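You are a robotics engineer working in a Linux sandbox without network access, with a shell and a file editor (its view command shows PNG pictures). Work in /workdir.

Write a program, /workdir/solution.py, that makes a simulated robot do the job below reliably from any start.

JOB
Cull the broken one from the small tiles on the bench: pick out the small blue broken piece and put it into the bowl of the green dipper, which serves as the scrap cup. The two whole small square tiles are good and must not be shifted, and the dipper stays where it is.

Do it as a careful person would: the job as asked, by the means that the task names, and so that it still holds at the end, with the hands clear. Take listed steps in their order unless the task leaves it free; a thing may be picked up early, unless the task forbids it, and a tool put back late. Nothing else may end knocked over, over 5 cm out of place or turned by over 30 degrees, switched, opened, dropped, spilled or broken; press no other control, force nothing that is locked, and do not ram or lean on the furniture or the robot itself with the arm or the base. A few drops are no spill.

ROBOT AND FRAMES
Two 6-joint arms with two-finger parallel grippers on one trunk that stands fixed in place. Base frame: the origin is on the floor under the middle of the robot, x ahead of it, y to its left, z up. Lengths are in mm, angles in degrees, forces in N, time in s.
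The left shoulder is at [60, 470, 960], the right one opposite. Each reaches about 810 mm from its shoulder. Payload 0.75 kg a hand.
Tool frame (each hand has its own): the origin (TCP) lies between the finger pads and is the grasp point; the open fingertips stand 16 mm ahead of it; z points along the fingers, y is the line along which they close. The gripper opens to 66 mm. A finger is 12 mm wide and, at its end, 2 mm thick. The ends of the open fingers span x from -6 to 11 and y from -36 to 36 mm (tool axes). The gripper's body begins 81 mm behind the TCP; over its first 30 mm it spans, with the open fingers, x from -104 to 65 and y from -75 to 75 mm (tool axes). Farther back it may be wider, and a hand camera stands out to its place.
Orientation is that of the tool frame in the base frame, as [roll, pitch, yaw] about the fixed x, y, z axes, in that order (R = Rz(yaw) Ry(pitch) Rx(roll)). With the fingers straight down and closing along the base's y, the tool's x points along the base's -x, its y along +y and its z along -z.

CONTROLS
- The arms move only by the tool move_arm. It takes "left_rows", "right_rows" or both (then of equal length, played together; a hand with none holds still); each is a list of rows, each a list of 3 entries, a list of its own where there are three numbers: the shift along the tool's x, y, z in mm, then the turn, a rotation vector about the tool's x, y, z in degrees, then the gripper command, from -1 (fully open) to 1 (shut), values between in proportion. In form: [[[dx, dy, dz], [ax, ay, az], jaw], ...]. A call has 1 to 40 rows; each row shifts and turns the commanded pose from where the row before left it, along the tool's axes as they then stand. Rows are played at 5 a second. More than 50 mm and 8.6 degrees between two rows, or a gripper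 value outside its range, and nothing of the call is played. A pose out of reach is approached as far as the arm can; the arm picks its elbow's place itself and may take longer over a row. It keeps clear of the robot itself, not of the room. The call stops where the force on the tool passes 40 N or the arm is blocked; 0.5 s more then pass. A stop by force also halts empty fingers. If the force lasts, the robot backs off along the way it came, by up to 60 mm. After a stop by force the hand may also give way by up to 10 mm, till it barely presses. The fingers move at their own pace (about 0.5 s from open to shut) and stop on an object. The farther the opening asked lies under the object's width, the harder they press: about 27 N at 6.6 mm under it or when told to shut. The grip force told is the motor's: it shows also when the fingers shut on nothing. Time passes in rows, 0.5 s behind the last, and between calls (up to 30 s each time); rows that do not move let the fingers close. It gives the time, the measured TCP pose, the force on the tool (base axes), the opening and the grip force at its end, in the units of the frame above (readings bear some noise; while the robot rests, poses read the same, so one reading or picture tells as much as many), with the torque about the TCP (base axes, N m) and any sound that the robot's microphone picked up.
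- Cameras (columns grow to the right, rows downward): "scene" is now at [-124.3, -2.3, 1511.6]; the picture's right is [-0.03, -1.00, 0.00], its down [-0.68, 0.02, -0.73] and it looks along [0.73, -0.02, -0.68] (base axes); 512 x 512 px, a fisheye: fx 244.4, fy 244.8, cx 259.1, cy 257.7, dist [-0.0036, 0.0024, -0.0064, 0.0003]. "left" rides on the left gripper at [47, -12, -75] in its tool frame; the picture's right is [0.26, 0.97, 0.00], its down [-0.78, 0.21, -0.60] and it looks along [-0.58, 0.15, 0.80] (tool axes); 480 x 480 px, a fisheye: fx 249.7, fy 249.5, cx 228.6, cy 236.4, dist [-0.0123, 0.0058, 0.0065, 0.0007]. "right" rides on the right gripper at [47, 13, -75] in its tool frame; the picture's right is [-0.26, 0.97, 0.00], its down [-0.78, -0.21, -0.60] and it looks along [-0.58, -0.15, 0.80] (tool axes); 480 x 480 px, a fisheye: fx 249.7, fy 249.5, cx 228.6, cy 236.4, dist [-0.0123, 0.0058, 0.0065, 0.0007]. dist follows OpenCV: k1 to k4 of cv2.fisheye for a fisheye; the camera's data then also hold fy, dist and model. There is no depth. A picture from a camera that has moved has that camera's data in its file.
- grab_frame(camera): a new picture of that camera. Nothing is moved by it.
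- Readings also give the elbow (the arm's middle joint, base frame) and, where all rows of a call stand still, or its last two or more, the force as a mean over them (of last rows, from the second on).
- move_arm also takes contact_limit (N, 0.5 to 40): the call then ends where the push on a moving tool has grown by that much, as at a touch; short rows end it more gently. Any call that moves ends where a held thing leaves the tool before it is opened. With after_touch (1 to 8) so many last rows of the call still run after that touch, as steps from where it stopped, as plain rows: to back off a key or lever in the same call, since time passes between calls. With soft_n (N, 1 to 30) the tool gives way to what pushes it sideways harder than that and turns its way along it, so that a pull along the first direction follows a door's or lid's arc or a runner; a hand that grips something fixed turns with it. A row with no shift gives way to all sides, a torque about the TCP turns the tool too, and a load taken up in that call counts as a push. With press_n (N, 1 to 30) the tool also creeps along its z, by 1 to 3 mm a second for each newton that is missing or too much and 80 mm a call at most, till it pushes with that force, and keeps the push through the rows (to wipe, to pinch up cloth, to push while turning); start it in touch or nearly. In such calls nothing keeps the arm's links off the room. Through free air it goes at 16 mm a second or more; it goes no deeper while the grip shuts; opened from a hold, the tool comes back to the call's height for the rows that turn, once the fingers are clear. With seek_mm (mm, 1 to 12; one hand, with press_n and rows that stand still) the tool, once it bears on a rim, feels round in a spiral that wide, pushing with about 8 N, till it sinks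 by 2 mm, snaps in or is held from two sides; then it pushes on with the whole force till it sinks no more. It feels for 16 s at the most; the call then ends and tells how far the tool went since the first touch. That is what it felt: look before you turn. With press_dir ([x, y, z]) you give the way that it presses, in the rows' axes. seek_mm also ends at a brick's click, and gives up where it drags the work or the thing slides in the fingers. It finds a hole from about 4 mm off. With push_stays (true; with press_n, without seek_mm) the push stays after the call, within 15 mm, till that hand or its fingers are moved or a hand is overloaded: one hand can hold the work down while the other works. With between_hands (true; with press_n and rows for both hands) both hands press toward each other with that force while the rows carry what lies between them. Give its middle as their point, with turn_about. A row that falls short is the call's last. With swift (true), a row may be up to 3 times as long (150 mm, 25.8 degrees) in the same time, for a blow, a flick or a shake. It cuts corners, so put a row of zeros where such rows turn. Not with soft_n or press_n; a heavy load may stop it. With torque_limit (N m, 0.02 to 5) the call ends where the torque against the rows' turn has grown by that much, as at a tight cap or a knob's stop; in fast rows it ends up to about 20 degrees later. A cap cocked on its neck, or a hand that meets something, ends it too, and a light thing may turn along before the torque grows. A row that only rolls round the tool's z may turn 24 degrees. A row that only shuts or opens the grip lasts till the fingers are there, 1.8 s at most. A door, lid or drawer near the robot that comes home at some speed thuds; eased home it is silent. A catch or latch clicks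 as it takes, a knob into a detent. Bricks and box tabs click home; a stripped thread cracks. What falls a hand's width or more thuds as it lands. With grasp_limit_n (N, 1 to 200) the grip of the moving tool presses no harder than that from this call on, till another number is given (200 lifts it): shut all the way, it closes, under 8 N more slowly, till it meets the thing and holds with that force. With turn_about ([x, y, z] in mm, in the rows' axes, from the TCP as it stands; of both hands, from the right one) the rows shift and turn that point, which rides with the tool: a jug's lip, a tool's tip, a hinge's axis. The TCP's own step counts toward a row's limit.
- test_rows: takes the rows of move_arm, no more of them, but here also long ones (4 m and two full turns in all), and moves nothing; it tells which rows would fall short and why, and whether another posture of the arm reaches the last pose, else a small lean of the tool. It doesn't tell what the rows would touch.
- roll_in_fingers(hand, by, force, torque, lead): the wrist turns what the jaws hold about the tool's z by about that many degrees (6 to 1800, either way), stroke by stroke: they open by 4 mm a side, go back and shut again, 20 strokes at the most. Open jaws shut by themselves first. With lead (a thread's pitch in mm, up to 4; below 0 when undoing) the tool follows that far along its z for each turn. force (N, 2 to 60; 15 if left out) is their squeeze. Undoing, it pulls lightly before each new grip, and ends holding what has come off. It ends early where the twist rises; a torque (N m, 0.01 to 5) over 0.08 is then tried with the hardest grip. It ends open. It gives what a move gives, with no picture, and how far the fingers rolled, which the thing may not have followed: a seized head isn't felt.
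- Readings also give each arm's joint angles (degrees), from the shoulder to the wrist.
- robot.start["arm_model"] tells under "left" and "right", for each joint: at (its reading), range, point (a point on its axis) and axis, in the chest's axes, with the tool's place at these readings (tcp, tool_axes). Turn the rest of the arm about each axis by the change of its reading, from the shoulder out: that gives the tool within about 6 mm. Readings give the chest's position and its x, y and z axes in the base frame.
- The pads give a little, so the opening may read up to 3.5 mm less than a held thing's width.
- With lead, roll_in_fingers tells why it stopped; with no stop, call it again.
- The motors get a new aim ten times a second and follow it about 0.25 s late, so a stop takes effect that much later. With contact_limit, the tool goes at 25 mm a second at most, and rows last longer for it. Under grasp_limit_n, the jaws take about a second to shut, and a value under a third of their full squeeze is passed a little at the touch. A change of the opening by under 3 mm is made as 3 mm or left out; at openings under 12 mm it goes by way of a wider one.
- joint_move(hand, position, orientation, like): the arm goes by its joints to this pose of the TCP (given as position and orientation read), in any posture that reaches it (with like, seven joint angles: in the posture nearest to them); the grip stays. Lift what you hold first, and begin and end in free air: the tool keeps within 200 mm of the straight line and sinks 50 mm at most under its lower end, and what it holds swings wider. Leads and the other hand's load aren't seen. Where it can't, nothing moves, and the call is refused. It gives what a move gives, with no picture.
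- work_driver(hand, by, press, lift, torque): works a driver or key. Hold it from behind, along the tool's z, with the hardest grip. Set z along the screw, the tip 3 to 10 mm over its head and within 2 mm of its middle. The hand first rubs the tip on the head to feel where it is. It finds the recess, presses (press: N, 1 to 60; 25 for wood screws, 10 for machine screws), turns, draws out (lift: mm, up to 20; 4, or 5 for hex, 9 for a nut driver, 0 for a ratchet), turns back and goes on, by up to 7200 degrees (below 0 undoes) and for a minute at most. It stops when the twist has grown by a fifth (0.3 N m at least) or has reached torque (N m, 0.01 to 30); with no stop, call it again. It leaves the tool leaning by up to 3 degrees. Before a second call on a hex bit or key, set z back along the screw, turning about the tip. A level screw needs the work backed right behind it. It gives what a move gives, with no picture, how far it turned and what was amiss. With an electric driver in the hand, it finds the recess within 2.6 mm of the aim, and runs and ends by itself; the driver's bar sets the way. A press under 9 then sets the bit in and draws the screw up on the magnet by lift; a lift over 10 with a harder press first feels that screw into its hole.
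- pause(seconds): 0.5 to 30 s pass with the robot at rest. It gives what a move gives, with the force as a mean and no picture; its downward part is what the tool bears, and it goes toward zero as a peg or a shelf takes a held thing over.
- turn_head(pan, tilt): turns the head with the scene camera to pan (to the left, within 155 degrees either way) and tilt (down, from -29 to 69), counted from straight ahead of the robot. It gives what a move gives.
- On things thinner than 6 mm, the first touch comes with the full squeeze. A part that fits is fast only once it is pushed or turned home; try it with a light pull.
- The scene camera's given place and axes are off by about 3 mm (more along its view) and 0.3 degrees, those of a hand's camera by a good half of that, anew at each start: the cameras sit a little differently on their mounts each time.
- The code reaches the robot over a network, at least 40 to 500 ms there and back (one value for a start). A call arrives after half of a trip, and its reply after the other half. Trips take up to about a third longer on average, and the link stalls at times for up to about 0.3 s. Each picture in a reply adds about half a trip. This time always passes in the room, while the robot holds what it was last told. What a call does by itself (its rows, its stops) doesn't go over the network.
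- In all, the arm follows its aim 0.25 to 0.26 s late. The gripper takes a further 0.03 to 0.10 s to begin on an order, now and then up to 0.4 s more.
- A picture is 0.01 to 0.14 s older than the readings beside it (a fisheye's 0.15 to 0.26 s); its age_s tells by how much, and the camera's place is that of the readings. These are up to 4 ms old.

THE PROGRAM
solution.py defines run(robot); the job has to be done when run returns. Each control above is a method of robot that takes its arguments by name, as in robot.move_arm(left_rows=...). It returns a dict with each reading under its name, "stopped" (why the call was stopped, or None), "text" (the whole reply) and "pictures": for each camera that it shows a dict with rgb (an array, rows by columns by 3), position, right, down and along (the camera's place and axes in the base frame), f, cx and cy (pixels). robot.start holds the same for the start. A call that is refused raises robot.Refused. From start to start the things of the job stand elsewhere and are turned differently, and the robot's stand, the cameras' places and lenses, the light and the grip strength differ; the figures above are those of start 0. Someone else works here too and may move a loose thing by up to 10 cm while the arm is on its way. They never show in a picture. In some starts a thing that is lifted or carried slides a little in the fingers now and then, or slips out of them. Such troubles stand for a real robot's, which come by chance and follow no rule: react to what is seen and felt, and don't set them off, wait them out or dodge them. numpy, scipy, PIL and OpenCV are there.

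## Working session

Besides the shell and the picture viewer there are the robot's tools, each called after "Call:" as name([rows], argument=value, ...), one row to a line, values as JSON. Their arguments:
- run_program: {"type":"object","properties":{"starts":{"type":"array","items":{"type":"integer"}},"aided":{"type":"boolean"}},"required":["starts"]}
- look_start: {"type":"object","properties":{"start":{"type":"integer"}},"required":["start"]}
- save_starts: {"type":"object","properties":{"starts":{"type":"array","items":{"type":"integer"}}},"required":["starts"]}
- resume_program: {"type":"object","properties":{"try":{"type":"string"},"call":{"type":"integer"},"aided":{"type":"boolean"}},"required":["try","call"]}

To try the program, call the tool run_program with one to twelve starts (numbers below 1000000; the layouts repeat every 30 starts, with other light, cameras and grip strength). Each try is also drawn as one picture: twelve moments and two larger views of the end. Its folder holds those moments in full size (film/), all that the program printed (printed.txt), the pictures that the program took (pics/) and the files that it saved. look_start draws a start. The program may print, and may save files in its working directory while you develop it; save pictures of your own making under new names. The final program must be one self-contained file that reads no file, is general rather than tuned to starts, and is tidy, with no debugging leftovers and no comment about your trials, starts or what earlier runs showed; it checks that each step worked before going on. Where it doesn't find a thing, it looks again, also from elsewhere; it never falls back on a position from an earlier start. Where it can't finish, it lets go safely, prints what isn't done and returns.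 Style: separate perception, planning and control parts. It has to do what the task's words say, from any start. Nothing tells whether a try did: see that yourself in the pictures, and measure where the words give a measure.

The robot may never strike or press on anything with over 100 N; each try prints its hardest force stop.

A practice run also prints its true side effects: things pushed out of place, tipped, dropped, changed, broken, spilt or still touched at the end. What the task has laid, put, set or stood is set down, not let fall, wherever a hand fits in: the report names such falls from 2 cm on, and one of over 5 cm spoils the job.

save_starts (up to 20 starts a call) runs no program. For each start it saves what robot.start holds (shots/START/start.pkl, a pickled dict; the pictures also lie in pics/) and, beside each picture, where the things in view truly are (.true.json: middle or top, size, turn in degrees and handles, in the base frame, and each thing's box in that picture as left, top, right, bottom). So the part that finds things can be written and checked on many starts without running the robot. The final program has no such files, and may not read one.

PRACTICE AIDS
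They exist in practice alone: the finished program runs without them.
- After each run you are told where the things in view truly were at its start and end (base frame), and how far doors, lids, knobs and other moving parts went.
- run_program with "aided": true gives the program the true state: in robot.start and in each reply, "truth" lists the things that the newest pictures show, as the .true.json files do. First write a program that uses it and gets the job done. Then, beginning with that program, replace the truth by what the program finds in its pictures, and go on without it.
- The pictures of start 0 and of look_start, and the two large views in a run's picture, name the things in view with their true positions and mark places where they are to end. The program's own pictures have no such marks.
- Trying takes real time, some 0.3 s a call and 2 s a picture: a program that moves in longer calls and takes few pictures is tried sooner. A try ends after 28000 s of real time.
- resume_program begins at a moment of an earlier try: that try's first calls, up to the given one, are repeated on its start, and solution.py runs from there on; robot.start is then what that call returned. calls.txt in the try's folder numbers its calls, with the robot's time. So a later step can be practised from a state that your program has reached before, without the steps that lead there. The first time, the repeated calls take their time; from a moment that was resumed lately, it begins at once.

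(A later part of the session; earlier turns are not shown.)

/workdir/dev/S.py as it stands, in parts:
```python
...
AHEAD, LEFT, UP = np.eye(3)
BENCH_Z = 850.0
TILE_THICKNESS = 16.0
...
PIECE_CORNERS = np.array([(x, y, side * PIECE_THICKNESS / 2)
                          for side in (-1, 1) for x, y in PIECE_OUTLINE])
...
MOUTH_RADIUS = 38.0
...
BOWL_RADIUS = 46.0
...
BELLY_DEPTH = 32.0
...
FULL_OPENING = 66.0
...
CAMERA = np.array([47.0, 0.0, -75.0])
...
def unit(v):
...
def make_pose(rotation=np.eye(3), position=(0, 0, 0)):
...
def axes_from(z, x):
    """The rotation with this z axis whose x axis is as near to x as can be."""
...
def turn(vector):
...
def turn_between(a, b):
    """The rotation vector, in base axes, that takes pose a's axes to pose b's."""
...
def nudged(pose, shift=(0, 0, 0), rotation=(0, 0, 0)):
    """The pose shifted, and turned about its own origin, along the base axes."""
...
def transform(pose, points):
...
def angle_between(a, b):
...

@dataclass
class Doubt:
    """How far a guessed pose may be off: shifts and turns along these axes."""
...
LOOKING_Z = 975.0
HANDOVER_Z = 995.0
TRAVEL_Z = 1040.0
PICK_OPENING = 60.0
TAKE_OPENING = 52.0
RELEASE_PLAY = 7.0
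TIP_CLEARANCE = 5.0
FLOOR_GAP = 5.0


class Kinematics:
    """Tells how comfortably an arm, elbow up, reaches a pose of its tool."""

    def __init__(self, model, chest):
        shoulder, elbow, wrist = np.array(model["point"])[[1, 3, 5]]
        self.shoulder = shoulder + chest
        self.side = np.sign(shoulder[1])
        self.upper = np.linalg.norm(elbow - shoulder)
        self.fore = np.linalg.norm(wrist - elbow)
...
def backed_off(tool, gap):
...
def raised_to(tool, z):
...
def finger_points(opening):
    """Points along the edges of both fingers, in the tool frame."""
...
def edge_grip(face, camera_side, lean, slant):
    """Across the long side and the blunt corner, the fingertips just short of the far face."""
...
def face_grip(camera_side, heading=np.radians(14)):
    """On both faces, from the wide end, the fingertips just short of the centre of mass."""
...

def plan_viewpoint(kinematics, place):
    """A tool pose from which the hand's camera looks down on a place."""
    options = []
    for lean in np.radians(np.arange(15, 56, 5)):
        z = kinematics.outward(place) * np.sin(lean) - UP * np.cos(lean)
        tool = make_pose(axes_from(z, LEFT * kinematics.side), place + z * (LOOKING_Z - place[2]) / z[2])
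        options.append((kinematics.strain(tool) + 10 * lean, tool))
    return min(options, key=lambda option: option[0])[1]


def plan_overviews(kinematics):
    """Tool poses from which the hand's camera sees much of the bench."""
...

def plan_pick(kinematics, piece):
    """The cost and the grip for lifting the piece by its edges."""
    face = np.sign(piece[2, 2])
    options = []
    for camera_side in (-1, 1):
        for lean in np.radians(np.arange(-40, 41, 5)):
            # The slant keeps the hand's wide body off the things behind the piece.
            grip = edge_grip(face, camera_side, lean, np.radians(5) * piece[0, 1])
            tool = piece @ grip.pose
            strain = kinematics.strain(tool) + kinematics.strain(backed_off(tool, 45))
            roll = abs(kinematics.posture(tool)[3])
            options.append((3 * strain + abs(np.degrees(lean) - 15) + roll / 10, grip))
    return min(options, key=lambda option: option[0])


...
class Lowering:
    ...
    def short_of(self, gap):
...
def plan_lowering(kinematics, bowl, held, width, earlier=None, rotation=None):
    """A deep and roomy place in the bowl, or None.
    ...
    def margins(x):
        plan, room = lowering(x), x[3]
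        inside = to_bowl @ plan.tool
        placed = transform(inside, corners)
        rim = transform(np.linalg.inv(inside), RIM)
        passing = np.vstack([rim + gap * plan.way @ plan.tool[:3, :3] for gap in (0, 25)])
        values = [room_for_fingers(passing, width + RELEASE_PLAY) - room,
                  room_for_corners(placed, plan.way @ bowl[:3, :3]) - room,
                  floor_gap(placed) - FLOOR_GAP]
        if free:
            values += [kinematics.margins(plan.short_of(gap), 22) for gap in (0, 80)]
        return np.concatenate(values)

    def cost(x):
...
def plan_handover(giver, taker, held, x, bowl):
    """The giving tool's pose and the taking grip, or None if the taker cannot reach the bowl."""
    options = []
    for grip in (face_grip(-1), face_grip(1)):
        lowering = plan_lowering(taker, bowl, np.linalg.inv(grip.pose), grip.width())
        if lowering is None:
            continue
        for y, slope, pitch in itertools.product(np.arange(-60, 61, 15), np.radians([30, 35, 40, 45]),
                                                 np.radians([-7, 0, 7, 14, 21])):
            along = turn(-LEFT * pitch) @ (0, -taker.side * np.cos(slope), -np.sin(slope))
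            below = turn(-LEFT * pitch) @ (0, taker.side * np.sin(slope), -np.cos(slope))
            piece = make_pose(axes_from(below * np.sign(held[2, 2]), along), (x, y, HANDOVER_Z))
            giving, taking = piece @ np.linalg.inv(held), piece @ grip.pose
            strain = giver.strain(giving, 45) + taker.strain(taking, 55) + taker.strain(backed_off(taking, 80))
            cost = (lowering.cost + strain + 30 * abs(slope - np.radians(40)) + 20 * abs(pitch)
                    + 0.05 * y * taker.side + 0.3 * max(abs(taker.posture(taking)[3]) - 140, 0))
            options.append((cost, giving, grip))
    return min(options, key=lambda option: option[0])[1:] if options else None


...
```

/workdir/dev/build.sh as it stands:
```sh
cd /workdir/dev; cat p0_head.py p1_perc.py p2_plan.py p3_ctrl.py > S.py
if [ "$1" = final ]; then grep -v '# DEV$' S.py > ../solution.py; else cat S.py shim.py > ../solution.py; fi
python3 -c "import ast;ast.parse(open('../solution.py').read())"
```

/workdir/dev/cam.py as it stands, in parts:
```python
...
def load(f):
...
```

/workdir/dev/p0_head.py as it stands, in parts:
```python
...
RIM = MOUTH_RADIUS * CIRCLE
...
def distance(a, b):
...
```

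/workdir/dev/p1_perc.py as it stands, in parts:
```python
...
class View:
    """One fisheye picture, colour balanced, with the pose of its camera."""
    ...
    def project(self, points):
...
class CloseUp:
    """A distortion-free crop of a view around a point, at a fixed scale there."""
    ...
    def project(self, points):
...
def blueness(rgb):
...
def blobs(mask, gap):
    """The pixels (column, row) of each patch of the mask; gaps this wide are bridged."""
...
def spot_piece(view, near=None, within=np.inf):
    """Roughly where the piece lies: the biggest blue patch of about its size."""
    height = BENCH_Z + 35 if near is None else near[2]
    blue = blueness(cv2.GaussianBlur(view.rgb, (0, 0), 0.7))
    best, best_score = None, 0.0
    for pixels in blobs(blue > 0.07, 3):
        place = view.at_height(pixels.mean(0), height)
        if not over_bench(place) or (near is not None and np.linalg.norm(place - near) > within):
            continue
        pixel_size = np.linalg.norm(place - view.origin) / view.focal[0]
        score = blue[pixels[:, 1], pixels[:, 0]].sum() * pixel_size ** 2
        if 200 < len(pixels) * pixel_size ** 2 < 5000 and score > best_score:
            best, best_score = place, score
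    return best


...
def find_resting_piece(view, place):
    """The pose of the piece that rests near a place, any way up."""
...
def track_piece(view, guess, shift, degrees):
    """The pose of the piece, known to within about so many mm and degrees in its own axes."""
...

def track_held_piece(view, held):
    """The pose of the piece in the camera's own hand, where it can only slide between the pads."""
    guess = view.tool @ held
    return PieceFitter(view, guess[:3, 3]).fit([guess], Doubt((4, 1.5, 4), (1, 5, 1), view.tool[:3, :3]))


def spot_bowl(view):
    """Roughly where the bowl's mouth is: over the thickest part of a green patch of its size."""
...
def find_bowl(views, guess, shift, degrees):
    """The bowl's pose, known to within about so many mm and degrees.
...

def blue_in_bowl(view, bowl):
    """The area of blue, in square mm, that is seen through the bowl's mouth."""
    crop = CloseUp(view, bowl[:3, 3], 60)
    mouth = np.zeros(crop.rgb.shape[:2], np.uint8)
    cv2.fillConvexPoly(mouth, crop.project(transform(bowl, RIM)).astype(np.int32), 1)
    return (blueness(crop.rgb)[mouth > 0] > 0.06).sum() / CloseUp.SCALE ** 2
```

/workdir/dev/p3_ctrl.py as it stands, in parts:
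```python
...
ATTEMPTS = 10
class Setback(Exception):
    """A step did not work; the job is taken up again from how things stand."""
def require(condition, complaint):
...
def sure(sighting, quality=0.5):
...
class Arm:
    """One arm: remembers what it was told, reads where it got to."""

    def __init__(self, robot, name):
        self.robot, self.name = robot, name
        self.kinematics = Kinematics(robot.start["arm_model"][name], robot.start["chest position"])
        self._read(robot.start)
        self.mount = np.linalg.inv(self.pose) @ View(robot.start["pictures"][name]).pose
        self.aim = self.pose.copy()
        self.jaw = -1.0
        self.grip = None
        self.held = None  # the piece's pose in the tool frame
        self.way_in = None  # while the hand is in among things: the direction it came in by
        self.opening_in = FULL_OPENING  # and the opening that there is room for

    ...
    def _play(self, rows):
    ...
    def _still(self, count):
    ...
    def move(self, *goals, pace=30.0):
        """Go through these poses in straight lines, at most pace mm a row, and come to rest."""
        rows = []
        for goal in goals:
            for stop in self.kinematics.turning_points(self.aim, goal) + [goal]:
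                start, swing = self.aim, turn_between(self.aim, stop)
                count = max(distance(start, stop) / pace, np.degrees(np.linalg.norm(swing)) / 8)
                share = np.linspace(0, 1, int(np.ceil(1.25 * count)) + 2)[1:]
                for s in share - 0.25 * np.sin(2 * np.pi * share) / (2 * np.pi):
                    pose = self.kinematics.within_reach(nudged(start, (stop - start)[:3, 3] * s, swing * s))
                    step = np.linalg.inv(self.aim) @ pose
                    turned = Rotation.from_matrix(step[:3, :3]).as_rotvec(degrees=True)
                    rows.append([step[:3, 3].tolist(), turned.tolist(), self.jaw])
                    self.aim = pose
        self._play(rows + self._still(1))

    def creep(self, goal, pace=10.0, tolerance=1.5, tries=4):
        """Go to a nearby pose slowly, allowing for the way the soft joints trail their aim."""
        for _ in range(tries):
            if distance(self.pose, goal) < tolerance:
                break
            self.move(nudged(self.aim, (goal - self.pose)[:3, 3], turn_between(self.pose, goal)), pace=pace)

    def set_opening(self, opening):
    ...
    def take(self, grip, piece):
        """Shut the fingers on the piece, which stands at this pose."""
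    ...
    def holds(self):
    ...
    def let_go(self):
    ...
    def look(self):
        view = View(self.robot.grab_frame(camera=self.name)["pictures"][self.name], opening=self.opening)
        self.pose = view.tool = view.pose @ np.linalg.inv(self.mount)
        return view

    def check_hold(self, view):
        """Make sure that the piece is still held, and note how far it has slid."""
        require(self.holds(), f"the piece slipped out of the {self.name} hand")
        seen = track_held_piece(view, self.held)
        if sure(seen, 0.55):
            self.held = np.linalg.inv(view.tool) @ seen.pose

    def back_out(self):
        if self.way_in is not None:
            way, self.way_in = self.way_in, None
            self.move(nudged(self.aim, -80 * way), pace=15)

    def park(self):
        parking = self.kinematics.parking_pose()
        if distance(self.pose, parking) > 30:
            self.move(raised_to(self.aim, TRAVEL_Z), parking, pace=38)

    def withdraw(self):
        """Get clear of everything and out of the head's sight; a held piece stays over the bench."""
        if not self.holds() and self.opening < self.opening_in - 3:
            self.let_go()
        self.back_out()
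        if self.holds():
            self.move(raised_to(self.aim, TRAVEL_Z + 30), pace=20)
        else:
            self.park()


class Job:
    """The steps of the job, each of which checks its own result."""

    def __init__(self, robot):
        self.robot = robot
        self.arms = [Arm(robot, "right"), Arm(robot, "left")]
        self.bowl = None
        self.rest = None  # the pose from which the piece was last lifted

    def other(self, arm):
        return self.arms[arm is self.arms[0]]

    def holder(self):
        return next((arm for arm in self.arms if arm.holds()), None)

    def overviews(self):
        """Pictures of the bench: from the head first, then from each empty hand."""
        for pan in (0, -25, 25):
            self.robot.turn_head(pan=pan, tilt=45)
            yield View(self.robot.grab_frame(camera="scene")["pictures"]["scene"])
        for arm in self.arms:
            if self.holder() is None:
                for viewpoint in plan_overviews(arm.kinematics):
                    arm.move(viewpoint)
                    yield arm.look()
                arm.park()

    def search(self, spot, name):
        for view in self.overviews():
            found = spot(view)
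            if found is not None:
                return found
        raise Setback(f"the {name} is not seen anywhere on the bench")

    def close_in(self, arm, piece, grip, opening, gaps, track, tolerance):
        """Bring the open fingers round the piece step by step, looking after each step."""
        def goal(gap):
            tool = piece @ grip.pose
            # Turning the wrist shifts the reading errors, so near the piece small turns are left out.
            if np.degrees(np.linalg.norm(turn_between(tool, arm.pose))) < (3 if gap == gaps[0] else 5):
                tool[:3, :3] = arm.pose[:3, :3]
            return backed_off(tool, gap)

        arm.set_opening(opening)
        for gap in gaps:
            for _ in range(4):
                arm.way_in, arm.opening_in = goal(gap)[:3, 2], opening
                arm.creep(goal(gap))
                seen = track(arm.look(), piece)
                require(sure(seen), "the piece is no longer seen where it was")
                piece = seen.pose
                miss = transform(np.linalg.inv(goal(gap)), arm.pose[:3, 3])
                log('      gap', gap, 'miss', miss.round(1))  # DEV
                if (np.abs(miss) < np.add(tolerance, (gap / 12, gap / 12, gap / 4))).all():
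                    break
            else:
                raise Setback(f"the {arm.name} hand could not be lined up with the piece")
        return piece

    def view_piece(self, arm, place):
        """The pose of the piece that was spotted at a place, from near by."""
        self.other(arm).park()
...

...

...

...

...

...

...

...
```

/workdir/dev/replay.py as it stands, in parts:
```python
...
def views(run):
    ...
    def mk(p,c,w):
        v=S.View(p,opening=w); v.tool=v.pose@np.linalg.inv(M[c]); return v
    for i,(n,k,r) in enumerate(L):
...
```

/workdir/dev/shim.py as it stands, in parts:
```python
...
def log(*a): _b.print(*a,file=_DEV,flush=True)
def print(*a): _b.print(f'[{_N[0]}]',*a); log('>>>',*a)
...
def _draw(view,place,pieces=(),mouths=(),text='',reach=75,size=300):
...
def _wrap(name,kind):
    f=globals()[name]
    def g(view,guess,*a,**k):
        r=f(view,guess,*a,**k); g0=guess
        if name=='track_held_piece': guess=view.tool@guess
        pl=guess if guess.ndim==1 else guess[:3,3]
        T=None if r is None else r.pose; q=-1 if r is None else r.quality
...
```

View /workdir/v.png

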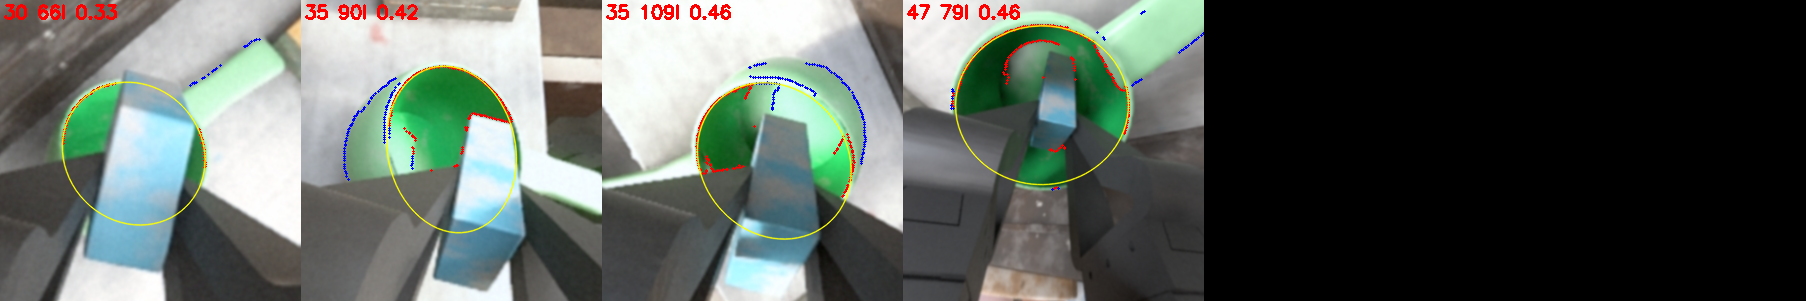

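```bash
cd /workdir/dev; python3 - <<'E'
s=open('p2_plan.py').read()
a=s.index('class Kinematics'); b=s.index('@dataclass\nclass Grip')
new='''BODY_ROOM = 24.0
FOREARM_ROOM = 62.0

# The hand behind its fingers, in the tool frame: knuckles, rail, camera and the box opposite.
HAND_BODY = np.array([(0, y, -55) for y in (-65, 65)]
                     + list(itertools.product((-22, 22), (-75, -38, 0, 38, 75), (-81, -111)))
                     + list(itertools.product((65,), (-20, 20), (-70, -100)))
                     + list(itertools.product((-104, -65), (-22, 22), (-85, -130))), float)


class Surroundings:
    """What the arms keep clear of, as upright blocks with rounded corners."""

    # Each block: x, y, half length, half width, heading, corner radius, top.
    BENCH = np.array([(0, 0, 2000, 2000, 0, 0, BENCH_Z)])
    # Measured from the middle of the stacked tiles.
    WORKPLACE = np.array([
        (0, 0, 50, 50, 0, 0, BENCH_Z + 2 * TILE_THICKNESS),  # the tiles
        (288, -5, 164, 328, 0, 0, 974),                      # the upturned tray
        (250, -40, 0, 0, 0, 170, 998),                       # the lid on it
        (110, -67, 125, 13, 1.13, 0, 1015),                  # the stick on the lid
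        (330, 100, 160, 400, 0, 0, 1050),                    # the things farther back
        (33, 577, 0, 0, 0, 210, 997),                        # the basin
        (-25, 404, 55, 5, -0.17, 12, 1068),                  # its handle
        (-62, 430, 0, 0, 0, 16, 1091)])                      # the ladle in it

    def __init__(self):
        self.tiles = None
        self.blocks = self.BENCH

    def arrange(self, tiles, bowl):
        belly, lean = transform(bowl, -BELLY_DEPTH * UP), bowl[:3, 2] * (1, 1, 0)
        handle = belly + 85 * unit(lean)
        dipper = [(*belly[:2], 0, 0, 0, BOWL_RADIUS + 3, bowl[2, 3] + MOUTH_RADIUS * np.linalg.norm(lean)),
                  (*handle[:2], 60, 14, np.arctan2(lean[1], lean[0]), 0, BENCH_Z + 40)]
        self.tiles = tiles
        self.blocks = np.vstack([self.BENCH, self.WORKPLACE + np.r_[tiles[:2], np.zeros(5)], dipper])

    def clearance(self, points, first_block=0):
        """How far each point is from the nearest block."""
        x, y, length, width, heading, radius, top = self.blocks[first_block:].T
        local = ((points[:, :1] - x) + 1j * (points[:, 1:2] - y)) * np.exp(-1j * heading)
        beside = self._outside(np.abs(local.real) - length, np.abs(local.imag) - width) - radius
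        return self._outside(beside, points[:, 2:] - top).min(1)

    @staticmethod
    def _outside(a, b):
        return np.hypot(np.maximum(a, 0), np.maximum(b, 0)) + np.minimum(np.maximum(a, b), 0)


class Kinematics:
    """Tells how comfortably an arm, elbow up, reaches a pose of its tool."""

    def __init__(self, model, chest, surroundings):
        shoulder, elbow, wrist = np.array(model["point"])[[1, 3, 5]]
        self.surroundings = surroundings
        self.shoulder = shoulder + chest
        self.side = np.sign(shoulder[1])
        self.upper = np.linalg.norm(elbow - shoulder)
        self.fore = np.linalg.norm(wrist - elbow)
        self.hand = np.linalg.norm(model["tcp"] - wrist)

    def _links(self, tool):
        """From shoulder to wrist, the elbow's axis, and the forearm's direction."""
        to_wrist = tool[:3, 3] - self.hand * tool[:3, 2] - self.shoulder
        span, across = np.linalg.norm(to_wrist), unit(np.cross(UP, to_wrist))
        cosine = min((span ** 2 + self.fore ** 2 - self.upper ** 2) / (2 * span * self.fore), 1)
        forearm = (cosine * to_wrist + np.sqrt(1 - cosine ** 2) * np.cross(across, to_wrist)) / span
        return to_wrist, across, forearm

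    def posture(self, tool):
        """Reach to spare in mm, and the wrist's twist, bend and roll in degrees."""
        to_wrist, across, forearm = self._links(tool)
        hinge = unit(np.cross(forearm, tool[:3, 2]))
        twist = np.arctan2(np.cross(across, hinge) @ forearm, across @ hinge)
        roll = np.arctan2(np.cross(hinge, tool[:3, 1]) @ tool[:3, 2], hinge @ tool[:3, 1])
        bend = angle_between(forearm, tool[:3, 2])
        return (self.upper + self.fore - np.linalg.norm(to_wrist), *np.degrees([twist, bend, roll]))

    def room(self, tool):
        """How much more room than they need the hand's body and the forearm have."""
        to_wrist, _, forearm = self._links(tool)
        along = self.shoulder + to_wrist - np.linspace(0, self.fore, 16)[:, None] * forearm
        return (self.surroundings.clearance(transform(tool, HAND_BODY)).min() - BODY_ROOM,
                self.surroundings.clearance(along).min() - FOREARM_ROOM)

    def margins(self, tool, spare_wanted):
        """How far the pose is from each of the arm's limits and from the things around."""
        spare, twist, bend, roll = self.posture(tool)
        return np.r_[spare - spare_wanted, 75 - abs(twist), bend - 22, 118 - bend, 160 - abs(roll),
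                     self.room(tool)]

    def strain(self, tool, spare_wanted=25):
        """Zero for a pose well within reach and clear of things, growing with what it lacks."""
        return np.maximum(-self.margins(tool, spare_wanted), 0).sum()

    def _within_reach(self, tool):
        """The pose, drawn towards the shoulder if the arm would be at full stretch."""
        to_wrist = self._links(tool)[0]
        excess = np.linalg.norm(to_wrist) - (self.upper + self.fore - 9)
        return nudged(tool, -unit(to_wrist) * max(excess, 0))

    def _turning_points(self, start, goal):
        """Poses on the way that keep the wrist from rolling through its end stop."""
        first, last = self.posture(start)[3], self.posture(goal)[3]
        if abs(last - first) < 120:
            return []
        z = unit(start[:3, 2] + goal[:3, 2])
        middle = make_pose(axes_from(z, start[:3, 0]), (start[:3, 3] + goal[:3, 3]) / 2)
        roll = np.radians((first + last) / 2 - self.posture(middle)[3])
        return [nudged(middle, rotation=z * roll)]

    def path(self, start, goals, pace):
        """Poses at most pace mm apart that lead through the goals, easing off at each."""
        poses = []
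        for goal in goals:
            for stop in self._turning_points(start, goal) + [goal]:
                shift, swing = (stop - start)[:3, 3], turn_between(start, stop)
                count = max(np.linalg.norm(shift) / pace, np.degrees(np.linalg.norm(swing)) / 8)
                share = np.linspace(0, 1, int(np.ceil(1.25 * count)) + 2)[1:]
                share -= 0.25 * np.sin(2 * np.pi * share) / (2 * np.pi)
                poses += [self._within_reach(nudged(start, shift * s, swing * s)) for s in share]
                start = poses[-1]
        return poses

    def outward(self, place):
        """The level direction from the shoulder to a place."""
        return unit((place - self.shoulder) * (1, 1, 0))

    def leaning(self, place, lean, roll):
        """Tool axes that lean away from the shoulder; unrolled, the camera is on the near side."""
        outward = self.outward(place)
        return axes_from(outward * np.sin(lean) - UP * np.cos(lean), -outward) @ turn(UP * roll)

    def parking_pose(self):
        return make_pose(axes_from(-UP, -AHEAD), (280, 270 * self.side, 1140))


'''
s=s[:a]+new+s[b:]
a=s.index('def plan_viewpoint'); b=s.index('def plan_pick')
new='''def cheapest(options):
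    """The best of options that each begin with their cost."""
    return min(options, key=lambda option: option[0])


def plan_route(kinematics, start, goal, held):
    """Poses that lead up, across and down, just high enough to pass over everything."""
    tips = finger_points(FULL_OPENING)[::24]
    if held is not None:
        tips = np.vstack([tips, transform(held, PIECE_CORNERS)])
    options = []
    for z in np.arange(TRAVEL_Z, 1200, 25):
        stops = [raised_to(start, z), raised_to(goal, z)]
        room = min(min(*kinematics.room(pose), kinematics.surroundings.clearance(transform(pose, tips)).min() - 25)
                   for pose in kinematics.path(stops[0], stops[1:], 25))
        options.append((0.05 * z - min(room, 10), stops + [goal]))
        if room > 10:
            break
    return cheapest(options)[1]


def plan_viewpoint(kinematics, place):
    """A tool pose from which the hand's camera looks down on a place."""
    options = []
    for lean in np.radians(np.arange(15, 56, 5)):
        z = kinematics.leaning(place, lean, 0)[:, 2]
        tool = make_pose(axes_from(z, LEFT * kinematics.side), place + z * (LOOKING_Z - place[2]) / z[2])
        options.append((kinematics.strain(tool) + 10 * lean, tool))
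    return cheapest(options)[1]


def plan_overviews(kinematics):
    """Tool poses from which the hand's camera sees much of the bench."""
    rotation = axes_from(0.35 * AHEAD - UP, LEFT * kinematics.side)
    return [make_pose(rotation, (420, y * kinematics.side, 1130)) for y in (140, 0)]


def plan_bowl_views(kinematics, bowl):
    """The cost of two tool poses side by side that see into the bowl past the fingers, and the poses."""
    sights = 210 * unit([(-0.12, across * kinematics.side, 1) for across in (0.45, -0.33)])
    options = []
    for lean, roll in itertools.product(np.radians(np.arange(0, 51, 10)), np.radians(np.arange(-150, 151, 30))):
        rotation = kinematics.leaning(bowl[:3, 3], lean, roll)
        tools = [make_pose(rotation, bowl[:3, 3] - rotation @ (sight + CAMERA)) for sight in sights]
        slant = angle_between(-rotation @ sights.sum(0), bowl[:3, 2])
        low = max(990 - min(tool[2, 3] for tool in tools), 0)
        options.append((sum(map(kinematics.strain, tools)) + low + 25 * slant + 4 * abs(roll), tools))
    return cheapest(options)


'''
s=s[:a]+new+s[b:]
s=s.replace("TRAVEL_Z = 1040.0","TRAVEL_Z = 1020.0").replace("FLOOR_GAP = 5.0\n\n\nBODY","FLOOR_GAP = 6.0\nBODY")
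s=s.replace("    return min(options, key=lambda option: option[0])\n\n\ndef room_for_fingers","    return cheapest(options)\n\n\ndef room_for_fingers")
s=s.replace("return min(options, key=lambda option: option[0])[1:] if options else None","return cheapest(options)[1:] if options else None")
s=s.replace("""        for lean in np.radians(np.arange(-40, 41, 5)):
            # The slant keeps the hand's wide body off the things behind the piece.
            grip = edge_grip(face, camera_side, lean, np.radians(5) * piece[0, 1])
""","""        for lean, slant in itertools.product(np.radians(np.arange(-40, 41, 5)), np.radians([-6.5, 0, 6.5])):
            grip = edge_grip(face, camera_side, lean, slant)
""").replace("options.append((3 * strain + abs(np.degrees(lean) - 15) + roll / 10, grip))","options.append((3 * strain + abs(np.degrees(lean) - 15) + 60 * abs(slant) + roll / 10, grip))")
s=s.replace("values += [kinematics.margins(plan.short_of(gap), 22) for gap in (0, 80)]","values += [kinematics.margins(plan.short_of(gap), 22) for gap in (0, 45, 90)]")
open('p2_plan.py','w').write(s)
E
sh build.sh
cat > t8.py <<'E'
import S,pickle,numpy as np,json,glob,time,sys
np.set_printoptions(suppress=True,precision=0,linewidth=200)
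st=pickle.load(open('../shots/0/start.pkl','rb'))
SUR=S.Surroundings()
K={h:S.Kinematics(st['arm_model'][h],st['chest position'],SUR) for h in('left','right')}
po=lambda h,T:np.array(K[h].posture(T)).round()
def bowl(s):
    th={t['name']:t for f in glob.glob(f'../shots/{s}/pics/*.true.json') for t in json.load(open(f))['things']}
    d=th['green dipper'];yaw=np.radians(d['yaw']);t=np.radians(d['tilt']);h=np.array([np.cos(yaw),np.sin(yaw),0]); n=h*np.sin(t)+[0,0,np.cos(t)]
    C=np.array(d['centre'])-49.5*(h*np.cos(t)-[0,0,np.sin(t)])+33*n; B=S.make_pose(S.axes_from(n,S.AHEAD),C)
    O=np.array(th['small diamond tile']['centre']); SUR.arrange(O,B); return B,O
if __name__=='__main__':
  for s in range(30):
    B,O=bowl(s); C=B[:3,3]; n=B[:3,2]; side=S.unit(np.cross(S.UP,n)); hd=S.unit(n*(1,1,0))
    print(s,C[:2]-O[:2],'%.0f'%np.degrees(np.arctan2(n[1],n[0])),end=' '); t0=time.time()
    for h,cs in(('left',-1),('left',1)):
        H=np.linalg.inv(S.face_grip(cs).pose);l=S.plan_lowering(K[h],B,H,18)
        if l is None: print('| none',end=' '); continue
        T=l.tool; P=T@H
        print('| c%4.0f d%3.0f r%3.0f lean %2.0f roll %4.0f view %2.0f along %3.0f'%(l.cost,l.depth,l.parameters[3],np.degrees(np.arccos(-T[2,2])),po(h,T)[3],np.degrees(S.angle_between(S.transform(T,S.CAMERA)-C,n)),(P[:3,3]-C)@hd),np.array(K[h].room(T)),end=' ')
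    c,ts=S.plan_bowl_views(K['left'],S.make_pose(position=C)); print('V %.0f'%c,po('left',ts[0])[3],'t%.1f'%(time.time()-t0))
E
python3 t8.py
```

```text
0 [ 55. 181.] -95 | c -46 d  3 r  9 lean 25 roll  -72 view 44 along   5 [15. 37.] | c -52 d 17 r  7 lean 23 roll -160 view  9 along   2 [13. 29.] V 16 -10.0 t3.8
1 [ 11. 233.] -113 | c -70 d 24 r 11 lean 15 roll  -18 view 47 along   3 [20. 47.] | c -69 d 26 r 10 lean 12 roll  -73 view 31 along   1 [ 9. 39.] V 12 -10.0 t3.0
2 [ -8. 199.] 81 | c -71 d 24 r 11 lean 22 roll    3 view 43 along  -3 [22. 25.] | c -71 d 25 r 10 lean 22 roll    7 view 42 along  -6 [19. 16.] V 16 -11.0 t2.4
3 [-11. 168.] 34 | c -55 d 18 r  9 lean 27 roll   15 view 58 along   4 [24. 29.] | c -56 d 17 r  9 lean 23 roll  148 view  5 along   1 [20. 63.] V 16 -10.0 t3.1
4 [-19. 191.] 68 | c -74 d 25 r 12 lean 16 roll    4 view 31 along  -6 [19. 26.] | c -76 d 27 r 11 lean 12 roll    5 view 33 along  -2 [20. 33.] V 12 -11.0 t2.3
5 [-13. 172.] 172 | c -72 d 25 r 11 lean 22 roll   65 view 39 along  -6 [20. 89.] | c -73 d 25 r 11 lean 23 roll   17 view 30 along  -7 [19. 87.] V 16 -12.0 t2.7
6 [ 43. 206.] -107 | c -68 d 23 r 10 lean 17 roll  -35 view 48 along   4 [19. 41.] | c -65 d 23 r 11 lean 17 roll  143 view 19 along   4 [18. 43.] V 12 -10.0 t3.7
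7 [ 27. 211.] -125 | c -67 d 22 r 10 lean 19 roll  -27 view 48 along   4 [18. 30.] | c -65 d 22 r 10 lean 16 roll  -79 view 31 along   1 [ 9. 19.] V 18 16.0 t3.8
8 [ 15. 234.] -62 | c -59 d 15 r  9 lean  9 roll   83 view 40 along   5 [14. 19.] | c -58 d 18 r  8 lean 12 roll  122 view 23 along   8 [14. 24.] V 13 -10.0 t2.7
9 [-22. 200.] 63 | c -74 d 25 r 12 lean 16 roll    3 view 38 along  -3 [21. 26.] | c -74 d 26 r 11 lean 14 roll    6 view 38 along  -3 [20. 25.] V 12 -10.0 t2.7
10 [ -3. 214.] -52 | c -58 d 14 r  9 lean  9 roll   85 view 41 along   5 [15. 46.] | c -57 d 19 r  8 lean 13 roll -145 view  5 along   3 [ 7. 23.] V 12 -10.0 t2.6
11 [ 36. 172.] 95 | c -71 d 23 r 11 lean 23 roll    0 view 40 along  -4 [15.  0.] | c -71 d 25 r 10 lean 22 roll    0 view 40 along  -4 [15. -0.] V 16 -11.0 t1.6
12 [ 13. 189.] 116 | c -74 d 26 r 12 lean 17 roll  -72 view 32 along  -6 [ 6. 20.] | c -75 d 26 r 12 lean 18 roll    2 view 32 along  -6 [16. 28.] V 16 -12.0 t2.2
13 [ 26. 214.] -136 | c -63 d 21 r 10 lean 24 roll   -4 view 53 along   2 [23. 31.] | c -62 d 20 r 10 lean 21 roll -147 view  4 along  -1 [ 6. 16.] V 23 -11.0 t3.2
14 [ -4. 218.] -45 | c -49 d  5 r  9 lean 17 roll   84 view 40 along   7 [15. 43.] | c -53 d 21 r  6 lean 18 roll  159 view  8 along   5 [17. 43.] V 18 16.0 t2.9
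15 [-26. 190.] 76 | c -72 d 24 r 11 lean 21 roll    3 view 40 along  -4 [21. 18.] | c -73 d 26 r 10 lean 21 roll    6 view 39 along  -6 [18. 11.] V 16 -11.0 t2.8
16 [ 52. 237.] -100 | c -60 d 17 r  9 lean 20 roll  -34 view 52 along   7 [19. 32.] | c -60 d 19 r  9 lean 22 roll  140 view 14 along   6 [17. 40.] V 18 16.0 t3.1
17 [ 29. 203.] 105 | c -74 d 25 r 12 lean 19 roll    3 view 33 along  -7 [17. 11.] | c -75 d 26 r 11 lean 17 roll    2 view 34 along  -5 [17. 10.] V 16 -12.0 t3.3
18 [ -3. 153.] 110 | c -74 d 24 r 12 lean 20 roll    2 view 33 along  -8 [17. 47.] | c -75 d 26 r 11 lean 19 roll    2 view 33 along  -6 [16. 44.] V 16 -11.0 t2.8
19 [  4. 243.] -65 | c -71 d 25 r 10 lean  5 roll   80 view 39 along   3 [13. 33.] | c -71 d 25 r 10 lean  3 roll  -94 view 31 along   3 [14. 28.] V 7 -10.0 t3.3
20 [-21. 188.] -74 | c -59 d 15 r  9 lean 11 roll   87 view 40 along   5 [13. 74.] | c -59 d 15 r  9 lean 10 roll  -87 view 36 along   5 [14. 66.] V 12 -10.0 t2.7
21 [-26. 152.] 84 | c -73 d 24 r 12 lean 20 roll    4 view 35 along  -7 [18. 26.] | c -75 d 27 r 11 lean 18 roll    4 view 36 along  -5 [17. 25.] V 16 -12.0 t2.2
22 [ -6. 183.] -44 | c -49 d  5 r  9 lean 16 roll   80 view 38 along   6 [17. 75.] | c -55 d 20 r  7 lean 17 roll -159 view  6 along   4 [17. 32.] V 16 -12.0 t5.6
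23 [-17. 242.] -4 | c -57 d 15 r  8 lean 17 roll   59 view 50 along   7 [13. 12.] | c -59 d 19 r  8 lean 13 roll  150 view  5 along   3 [19. 48.] V 12 -10.0 t5.0
24 [ 10. 182.] 59 | c -69 d 23 r 11 lean 20 roll    4 view 46 along   0 [22. 22.] | c -68 d 22 r 10 lean 22 roll    8 view 45 along  -4 [22. 10.] V 16 -12.0 t3.8
25 [  5. 144.] -177 | c -66 d 22 r 10 lean 33 roll   -0 view 44 along  -6 [17. 96.] | c -65 d 21 r 10 lean 34 roll    0 view 44 along  -7 [18. 97.] V 20 -14.0 t3.6
26 [-17. 267.] -90 | c -73 d 25 r 11 lean  7 roll  -30 view 42 along   3 [15. 38.] | c -73 d 26 r 11 lean  5 roll  -73 view 31 along   2 [13. 34.] V 10 -9.0 t7.2
27 [  3. 184.] -79 | c -42 d  4 r  8 lean 23 roll  102 view 46 along   6 [12. 41.] | c -47 d 20 r  5 lean 22 roll -160 view 11 along   6 [15. 25.] V 16 -10.0 t6.3
28 [ 28. 186.] -132 | c -55 d 16 r 10 lean 30 roll   -1 view 57 along   2 [28. 67.] | c -56 d 16 r 10 lean 27 roll -148 view  4 along  -0 [24. 43.] V 23 12.0 t3.9
29 [ -8. 200.] 54 | c -74 d 26 r 12 lean 14 roll    4 view 34 along  -4 [16. 19.] | c -75 d 26 r 11 lean 12 roll    6 view 35 along  -2 [20. 22.] V 12 -11.0 t4.5
```

```bash
cd /workdir/dev; python3 - <<'E'
s=open('p3_ctrl.py').read()
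s=s.replace('''    def __init__(self, robot, name):
        self.robot, self.name = robot, name
        self.kinematics = Kinematics(robot.start["arm_model"][name], robot.start["chest position"])
''','''    def __init__(self, robot, name, surroundings):
        self.robot, self.name = robot, name
        self.kinematics = Kinematics(robot.start["arm_model"][name], robot.start["chest position"], surroundings)
''')
a=s.index('        rows = []\n        for goal in goals'); b=s.index('    def creep')
s=s[:a]+'''        rows = []
        for pose in self.kinematics.path(self.aim, goals, pace):
            step = np.linalg.inv(self.aim) @ pose
            turned = Rotation.from_matrix(step[:3, :3]).as_rotvec(degrees=True)
            rows.append([step[:3, 3].tolist(), turned.tolist(), self.jaw])
            self.aim = pose
        self._play(rows + self._still(1))

    def travel(self, goal, *onward):
        """Go to a pose over whatever is in the way, gently if the piece is held."""
        route = plan_route(self.kinematics, self.aim, goal, self.held)
        self.move(*route, *onward, pace=35 if self.held is None else 20)

'''+s[b:]
s=s.replace('''        view = View(self.robot.grab_frame(camera=self.name)["pictures"][self.name], opening=self.opening)''','''        view = View(self.robot.grab_frame(camera=self.name)["pictures"][self.name], self.opening, self.held)''')
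s=s.replace('''        seen = track_held_piece(view, self.held)
        if sure(seen, 0.55):
            self.held = np.linalg.inv(view.tool) @ seen.pose
''','''        seen = track_held_piece(view)
        if sure(seen, 0.55):
            self.held = view.held = np.linalg.inv(view.tool) @ seen.pose
        return view
''').replace('''    def check_hold(self, view):
        """Make sure that the piece is still held, and note how far it has slid."""
''','''    def check_hold(self):
        """Make sure that the piece is still held, and see how far it has slid."""
        view = self.look()
''')
s=s.replace("            self.move(raised_to(self.aim, TRAVEL_Z), parking, pace=38)","            self.travel(parking)")
s=s.replace("self.move(raised_to(self.aim, TRAVEL_Z + 30), pace=20)","self.move(raised_to(self.aim, TRAVEL_Z + 50), pace=20)")
s=s.replace('''        if not self.holds() and self.opening < self.opening_in - 3:
            self.let_go()
''','''        if not self.holds() and (self.grip is not None or self.opening < self.opening_in - 3):
            self.let_go()
''')
s=s.replace('''            way, self.way_in = self.way_in, None
''','''            way, self.way_in, self.opening_in = self.way_in, None, FULL_OPENING
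''')
a=s.index('class Job')
s=s[:a]+'''class Job:
    """The steps of the job, each of which checks its own result."""

    def __init__(self, robot):
        self.robot = robot
        self.surroundings = Surroundings()
        self.arms = [Arm(robot, name, self.surroundings) for name in ("right", "left")]
        self.tiles = None  # where the piece was first seen: on the stacked tiles
        self.bowl = None

    def other(self, arm):
        return self.arms[arm is self.arms[0]]

    def holder(self):
        return next((arm for arm in self.arms if arm.holds()), None)

    def overviews(self):
        """Pictures of the bench: from the head first, then from each hand if both are empty."""
        for pan, tilt in ((0, 45), (-25, 55), (25, 35)):
            self.robot.turn_head(pan=pan, tilt=tilt)
            yield View(self.robot.grab_frame(camera="scene")["pictures"]["scene"])
        for arm in self.arms if self.holder() is None else []:
            self.other(arm).park()
            for viewpoint in plan_overviews(arm.kinematics):
                arm.travel(viewpoint)
                yield arm.look()

    def search(self, spot):
        """The first place that is spotted in the overviews, or None."""
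        return next((place for place in map(spot, self.overviews()) if place is not None), None)

    def survey_bowl(self):
        """Measure the bowl from two sides with a hand's camera; tells whether the piece is in it."""
        place = self.search(spot_bowl)
        require(place is not None, "the dipper is not seen")
        upright = make_pose(position=place)
        known = self.bowl if self.bowl is not None and distance(self.bowl, upright) < 30 else upright
        self.surroundings.arrange(self.tiles, known)
        arms = self.arms if self.holder() is None else [self.holder()]
        _, viewpoints, arm = cheapest((*plan_bowl_views(arm.kinematics, known), arm) for arm in arms)
        self.other(arm).park()
        views = []
        for viewpoint in viewpoints:
            arm.travel(viewpoint)
            views.append(arm.look())
        seen = find_bowl(views, upright, 25, 22)
        require(sure(seen), "the bowl's mouth cannot be made out")
        self.bowl = seen.pose
        self.surroundings.arrange(self.tiles, self.bowl)
        return self.holder() is None and any(piece_in_bowl(view, self.bowl) for view in views)

    def track_bowl(self, view, quality):
        """Follow the bowl's place as this hand sees it; its tilt stays as surveyed."""
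        seen = find_bowl([view], self.bowl, 12, 2.5)
        require(sure(seen, quality) and distance(seen.pose, self.bowl) < 40, "the bowl is no longer where it was")
        self.bowl = make_pose(self.bowl[:3, :3], seen.pose[:3, 3])

    def close_in(self, arm, piece, grip, opening, gaps, track, tolerance):
        """Bring the open fingers round the piece step by step, looking after each step."""
        def goal(gap):
            tool = piece @ grip.pose
            # Turning the wrist shifts the reading errors, so small turns are left out.
            if np.degrees(np.linalg.norm(turn_between(tool, arm.pose))) < (5 if grip.by_faces else 3):
                tool[:3, :3] = arm.pose[:3, :3]
            return backed_off(tool, gap)

        arm.set_opening(opening)
        for gap in gaps:
            for _ in range(4):
                arm.way_in, arm.opening_in = goal(gap)[:3, 2], opening
                arm.creep(goal(gap))
                seen = track(arm.look(), piece)
                require(sure(seen), "the piece is no longer seen where it was")
                piece = seen.pose
                miss = transform(np.linalg.inv(goal(gap)), arm.pose[:3, 3])
                log('      gap', gap, 'miss', miss.round(1))  # DEV
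                if (np.abs(miss) < np.add(tolerance, (gap / 12, gap / 12, gap / 4))).all():
                    break
            else:
                raise Setback(f"the {arm.name} hand could not be lined up with the piece")
        return piece

    def view_piece(self, arm, place):
        """The pose of the piece that was spotted at a place, from near by."""
        self.other(arm).park()
        for _ in range(3):
            arm.travel(plan_viewpoint(arm.kinematics, place))
            view = arm.look()
            seen = find_resting_piece(view, place)
            if sure(seen) and np.linalg.norm((seen.pose[:3, 3] - place)[:2]) < 45:
                return seen.pose
            place = spot_piece(view, place, 150)
            require(place is not None, "the piece is no longer where it was spotted")
        raise Setback("the piece could not be made out from near by")

    def pick(self, place):
        arm = self.arms[0]
        piece = self.view_piece(arm, place)
        _, grip = plan_pick(arm.kinematics, piece)
        piece = self.close_in(arm, piece, grip, PICK_OPENING, (45, 22, 0), track_resting_piece, (3.5, 3.5, 2.5))
        arm.take(grip, piece)
        require(arm.holds(), "the fingers did not shut on the piece's edges")
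        arm.move(nudged(arm.aim, (-10, 0, 75)), pace=25)
        arm.way_in = None
        require(arm.holds(), "the piece slipped out as it was lifted")
        return arm

    def hand_over(self, giver):
        taker = self.other(giver)
        giver.check_hold()
        plan = plan_handover(giver.kinematics, taker.kinematics, giver.held, self.tiles[0], self.bowl)
        require(plan is not None, f"the {taker.name} arm cannot reach into the bowl")
        giving, grip = plan
        giver.travel(nudged(giving, UP * 15))
        giver.creep(giving, tolerance=6)
        require(giver.holds(), f"the piece slipped out of the {giver.name} hand")
        piece = giver.pose @ giver.held
        above = piece[:3, 2] * np.sign(piece[2, 2])
        viewpoint = nudged(backed_off(piece @ grip.pose, 85), above * 40)
        taker.travel(backed_off(viewpoint, 60), viewpoint)
        seen = track_piece(taker.look(), piece, 15, 8)
        require(sure(seen), "the taking hand does not see the piece")
        piece = self.close_in(taker, seen.pose, grip, TAKE_OPENING, (60, 30, 0),
                              lambda view, piece: track_piece(view, piece, 5, 3), (3.5, 3, 3.5))
        taker.take(grip, piece)
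        require(taker.holds(), "the taking fingers did not shut on the piece's faces")
        taker.way_in, giver.way_in, giver.opening_in = None, giver.pose[:3, 2], FULL_OPENING
        giver.let_go()
        giver.withdraw()
        return taker

    def lowering(self, arm, *earlier):
        plan = plan_lowering(arm.kinematics, self.bowl, arm.held, arm.grip.width(), *earlier)
        require(plan is not None, "there is no way into the bowl")
        log('      plan', round(plan.depth, 1), round(plan.parameters[3], 1), np.round(arm.kinematics.posture(plan.tool)), np.round(arm.kinematics.room(plan.tool)))  # DEV
        return plan

    def set_down(self, arm):
        plan = self.lowering(arm)
        arm.travel(plan.short_of(95))
        self.track_bowl(arm.check_hold(), 0.25)
        plan = self.lowering(arm, plan)
        arm.way_in, arm.opening_in = plan.way, arm.grip.width() + RELEASE_PLAY
        arm.move(plan.short_of(85), pace=20)
        for gap in (70, 45, 20):
            for _ in range(4):
                arm.creep(plan.short_of(gap), tries=3)
                self.track_bowl(arm.check_hold(), 0.3)
                plan = self.lowering(arm, plan, arm.pose[:3, :3])
                miss = arm.pose[:3, 3] - plan.short_of(gap)[:3, 3]
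                log('      gap', gap, 'miss', (miss @ arm.pose[:3, :3]).round(1))  # DEV
                if np.linalg.norm(np.cross(miss, plan.way)) < 3.5:
                    break
            else:
                raise Setback("the piece could not be lined up with the bowl")
        arm.creep(plan.tool, tries=3)
        find_bowl([arm.look()], self.bowl, 12, 2.5)  # DEV
        arm.let_go()
        arm.back_out()
        arm.set_opening(FULL_OPENING)
        view = arm.look()
        self.track_bowl(view, 0.3)
        require(piece_in_bowl(view, self.bowl), "the piece is not seen in the bowl")

    def attempt(self):
        """Do what is left of the job."""
        for arm in sorted(self.arms, key=Arm.holds):
            arm.withdraw()
        if self.tiles is None:
            self.tiles = self.search(spot_piece)
            require(self.tiles is not None, "the piece is not seen")
        if not self.survey_bowl():
            arm = self.holder()
            if arm is None:
                for arm in self.arms:
                    arm.park()
                place = self.search(spot_piece)
                require(place is not None, "the piece is not seen")
                arm = self.pick(place)
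            if not arm.grip.by_faces:
                arm = self.hand_over(arm)
            self.set_down(arm)
        for arm in self.arms:
            arm.park()

    def run(self):
        for _ in range(ATTEMPTS):
            try:
                self.attempt()
                next(self.overviews())  # DEV
                print("The broken piece lies in the dipper's bowl.")
                return
            except Setback as setback:
                print(f"Setback: {setback}.")
        print("Not done: the broken piece is not in the dipper's bowl.")


def run(robot):
    Job(robot).run()
'''
open('p3_ctrl.py','w').write(s)
s=open('p1_perc.py').read()
s=s.replace('''def track_held_piece(view, held):''','''def track_held_piece(view):''').replace("guess = view.tool @ held\n","guess = view.tool @ view.held\n")
a=s.index('def blue_in_bowl')
s=s[:a]+'''def piece_in_bowl(view, bowl):
    """Whether a good part of the piece's blue is seen through the bowl's mouth."""
    crop = CloseUp(view, bowl[:3, 3], 60)
    mouth = np.zeros(crop.rgb.shape[:2], np.uint8)
    cv2.fillConvexPoly(mouth, crop.project(transform(bowl, RIM)).astype(np.int32), 1)
    log('      blue', (blueness(crop.rgb)[mouth > 0] > 0.06).sum() / CloseUp.SCALE ** 2)  # DEV
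    return (blueness(crop.rgb)[mouth > 0] > 0.06).sum() > 150 * CloseUp.SCALE ** 2

'''
s=s.replace("for pixels in blobs(blue > 0.07, 3):","for pixels in blobs(blue > 0.06, 3):").replace("if 200 < len(pixels) * pixel_size ** 2 < 5000","if 150 < len(pixels) * pixel_size ** 2 < 5000")
open('p1_perc.py','w').write(s)
s=open('shim.py').read()
s=s.replace("""    def g(view,guess,*a,**k):
        r=f(view,guess,*a,**k); g0=guess
        if name=='track_held_piece': guess=view.tool@guess
""","""    def g(view,*a):
        if name=='track_held_piece': g0=view.held; guess=view.tool@g0
        else: g0=guess=a[0]
        r=f(view,*a); a=a[1:]
        if name=='find_bowl':
            for v in view[:-1]:
                _FITS.append((name,v.tag,g0,a,r and r.pose,-1)); _IMS.append(_draw(v,guess[:3,3],mouths=[r and r.pose],text=v.tag,reach=70))
            view=view[-1]
            if r: log('        tilt %.0f to %.0f'%(np.degrees(np.arccos(r.pose[2,2])),np.degrees(np.arctan2(r.pose[1,2],r.pose[0,2]))))
""")
s+='''
def _wrap2(name):
    f=globals()[name]
    def g(view,*a):
        r=f(view,*a); log(f'   [{view.tag}] {name}',None if r is None else r.round()); return r
    globals()[name]=g
_wrap2('spot_piece');_wrap2('spot_bowl')
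'''
open('shim.py','w').write(s)
s=open('replay.py').read().replace("S.View(p,opening=w)","S.View(p,w)")
open('replay.py','w').write(s)
E
sh build.sh; printf 'def log(*a): pass\n' > /dev/null
cat > t20.py <<'E'
from replay import *
from t8 import bowl,K,SUR,po
import glob,os
S.log=lambda *a:None
E=[]
for run in sorted(glob.glob('../runs/008*')):
    V,F=views(run); st,L,_=pickle.load(open(f'{run}/log.pkl','rb')); B,O=bowl(int(run.split('start')[1])%30)
    for t in [t for t in V if t[-1]=='s'][:1]:
        p,b=S.spot_piece(V[t]()),S.spot_bowl(V[t]()); print(run[-2:],t,None if p is None else p-O,None if b is None else b-B[:3,3])
for s in range(30):
    st=pickle.load(open(f'../shots/{s}/start.pkl','rb')); B,O=bowl(s); vs=[]
    for h in('left','right'):
        v=S.View(st['pictures'][h]); v.tool=S.make_pose(*pose(st,h)[::-1]); vs.append(v)
    t0=time.time(); r=S.find_bowl(vs,S.make_pose(position=B[:3,3]+10),25,22)
    print(s,None if r is None else 't%.0f q%.2f %s'%(np.degrees(S.angle_between(r.pose[:3,2],B[:3,2])),r.quality,(r.pose-B)[:3,3].round()),'%.1fs'%(time.time()-t0),end=' | ' if s%3<2 else '\n')
for s in(0,2,4,14,21):
    B,O=bowl(s); P=S.make_pose(S.turn(S.UP*-np.pi/2),O+(3,-3,17)); c,g=S.plan_pick(K['right'],P); T=P@g.pose
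    print(s,O,c,T[:3,2]*57,K['right'].margins(T,25))
E
python3 t20.py
```

```text
30 4s [13.  2. 11.] [10. 10.  0.]
31 4s [ 6.  3. 11.] [1. 9. 0.]
32 4s [ 5.  5. 11.] [25.  7.  0.]
35 4s [ 9.  2. 11.] [29. -6.  1.]
44 4s [ 2.  9. 11.] [-17.  16.   0.]
47 4s [ 7.  0. 11.] [ 6. -8.  0.]
53 4s [14. -1. 11.] [-9. -0.  0.]
57 4s [ 2.  4. 11.] [-9. 11.  0.]
0 t4 q0.12 [-1. -0. -8.] 0.4s | 1 t5 q0.08 [10. -5.  0.] 1.2s | 2 None 0.1s
3 None 0.1s | 4 t3 q0.38 [ -4.   1. -16.] 0.4s | 5 None 0.1s
6 t6 q0.12 [11. -1.  5.] 0.4s | 7 t6 q0.67 [-8.  4. -3.] 0.4s | 8 None 0.0s
9 t4 q0.29 [-10.   6.  -1.] 0.3s | 10 None 0.0s | 11 None 0.1s
12 None 0.1s | 13 t4 q0.21 [ 3. 13. -5.] 0.5s | 14 None 0.0s
15 t6 q0.29 [ 4. -1. -1.] 0.3s | 16 None 0.1s | 17 None 0.0s
18 None 0.0s | 19 t7 q0.38 [ 9. -1.  7.] 0.3s | 20 None 0.0s
21 None 0.1s | 22 None 0.1s | 23 None 0.1s
24 None 0.1s | 25 t11 q0.71 [ 2. -7.  2.] 0.4s | 26 None 0.1s
27 t4 q0.21 [-5.  2. -6.] 0.4s | 28 t5 q0.25 [-4. -3. -5.] 0.2s | 29 t6 q0.29 [-2. -8. 11.] 0.3s
0 [ 500. -130.  874.] 60.07171765725215 [  6.  15. -55.] [ 56.  65.  40.  56.  98. -16.  71.]
2 [ 550. -130.  874.] 60.215566052539685 [  6.  15. -55.] [ 15.  65.  48.  48.  97. -16.  71.]
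4 [ 450. -130.  874.] 59.818513813404834 [  6.  15. -55.] [ 96.  65.  34.  62. 101. -16.  71.]
14 [ 500. -180.  874.] 60.692212457204946 [  6.  15. -55.] [ 81.  63.  37.  59.  92. -16.  71.]
21 [ 450. -180.  874.] 60.478971833871434 [  6.  15. -55.] [122.  63.  32.  64.  94. -16.  71.]
```

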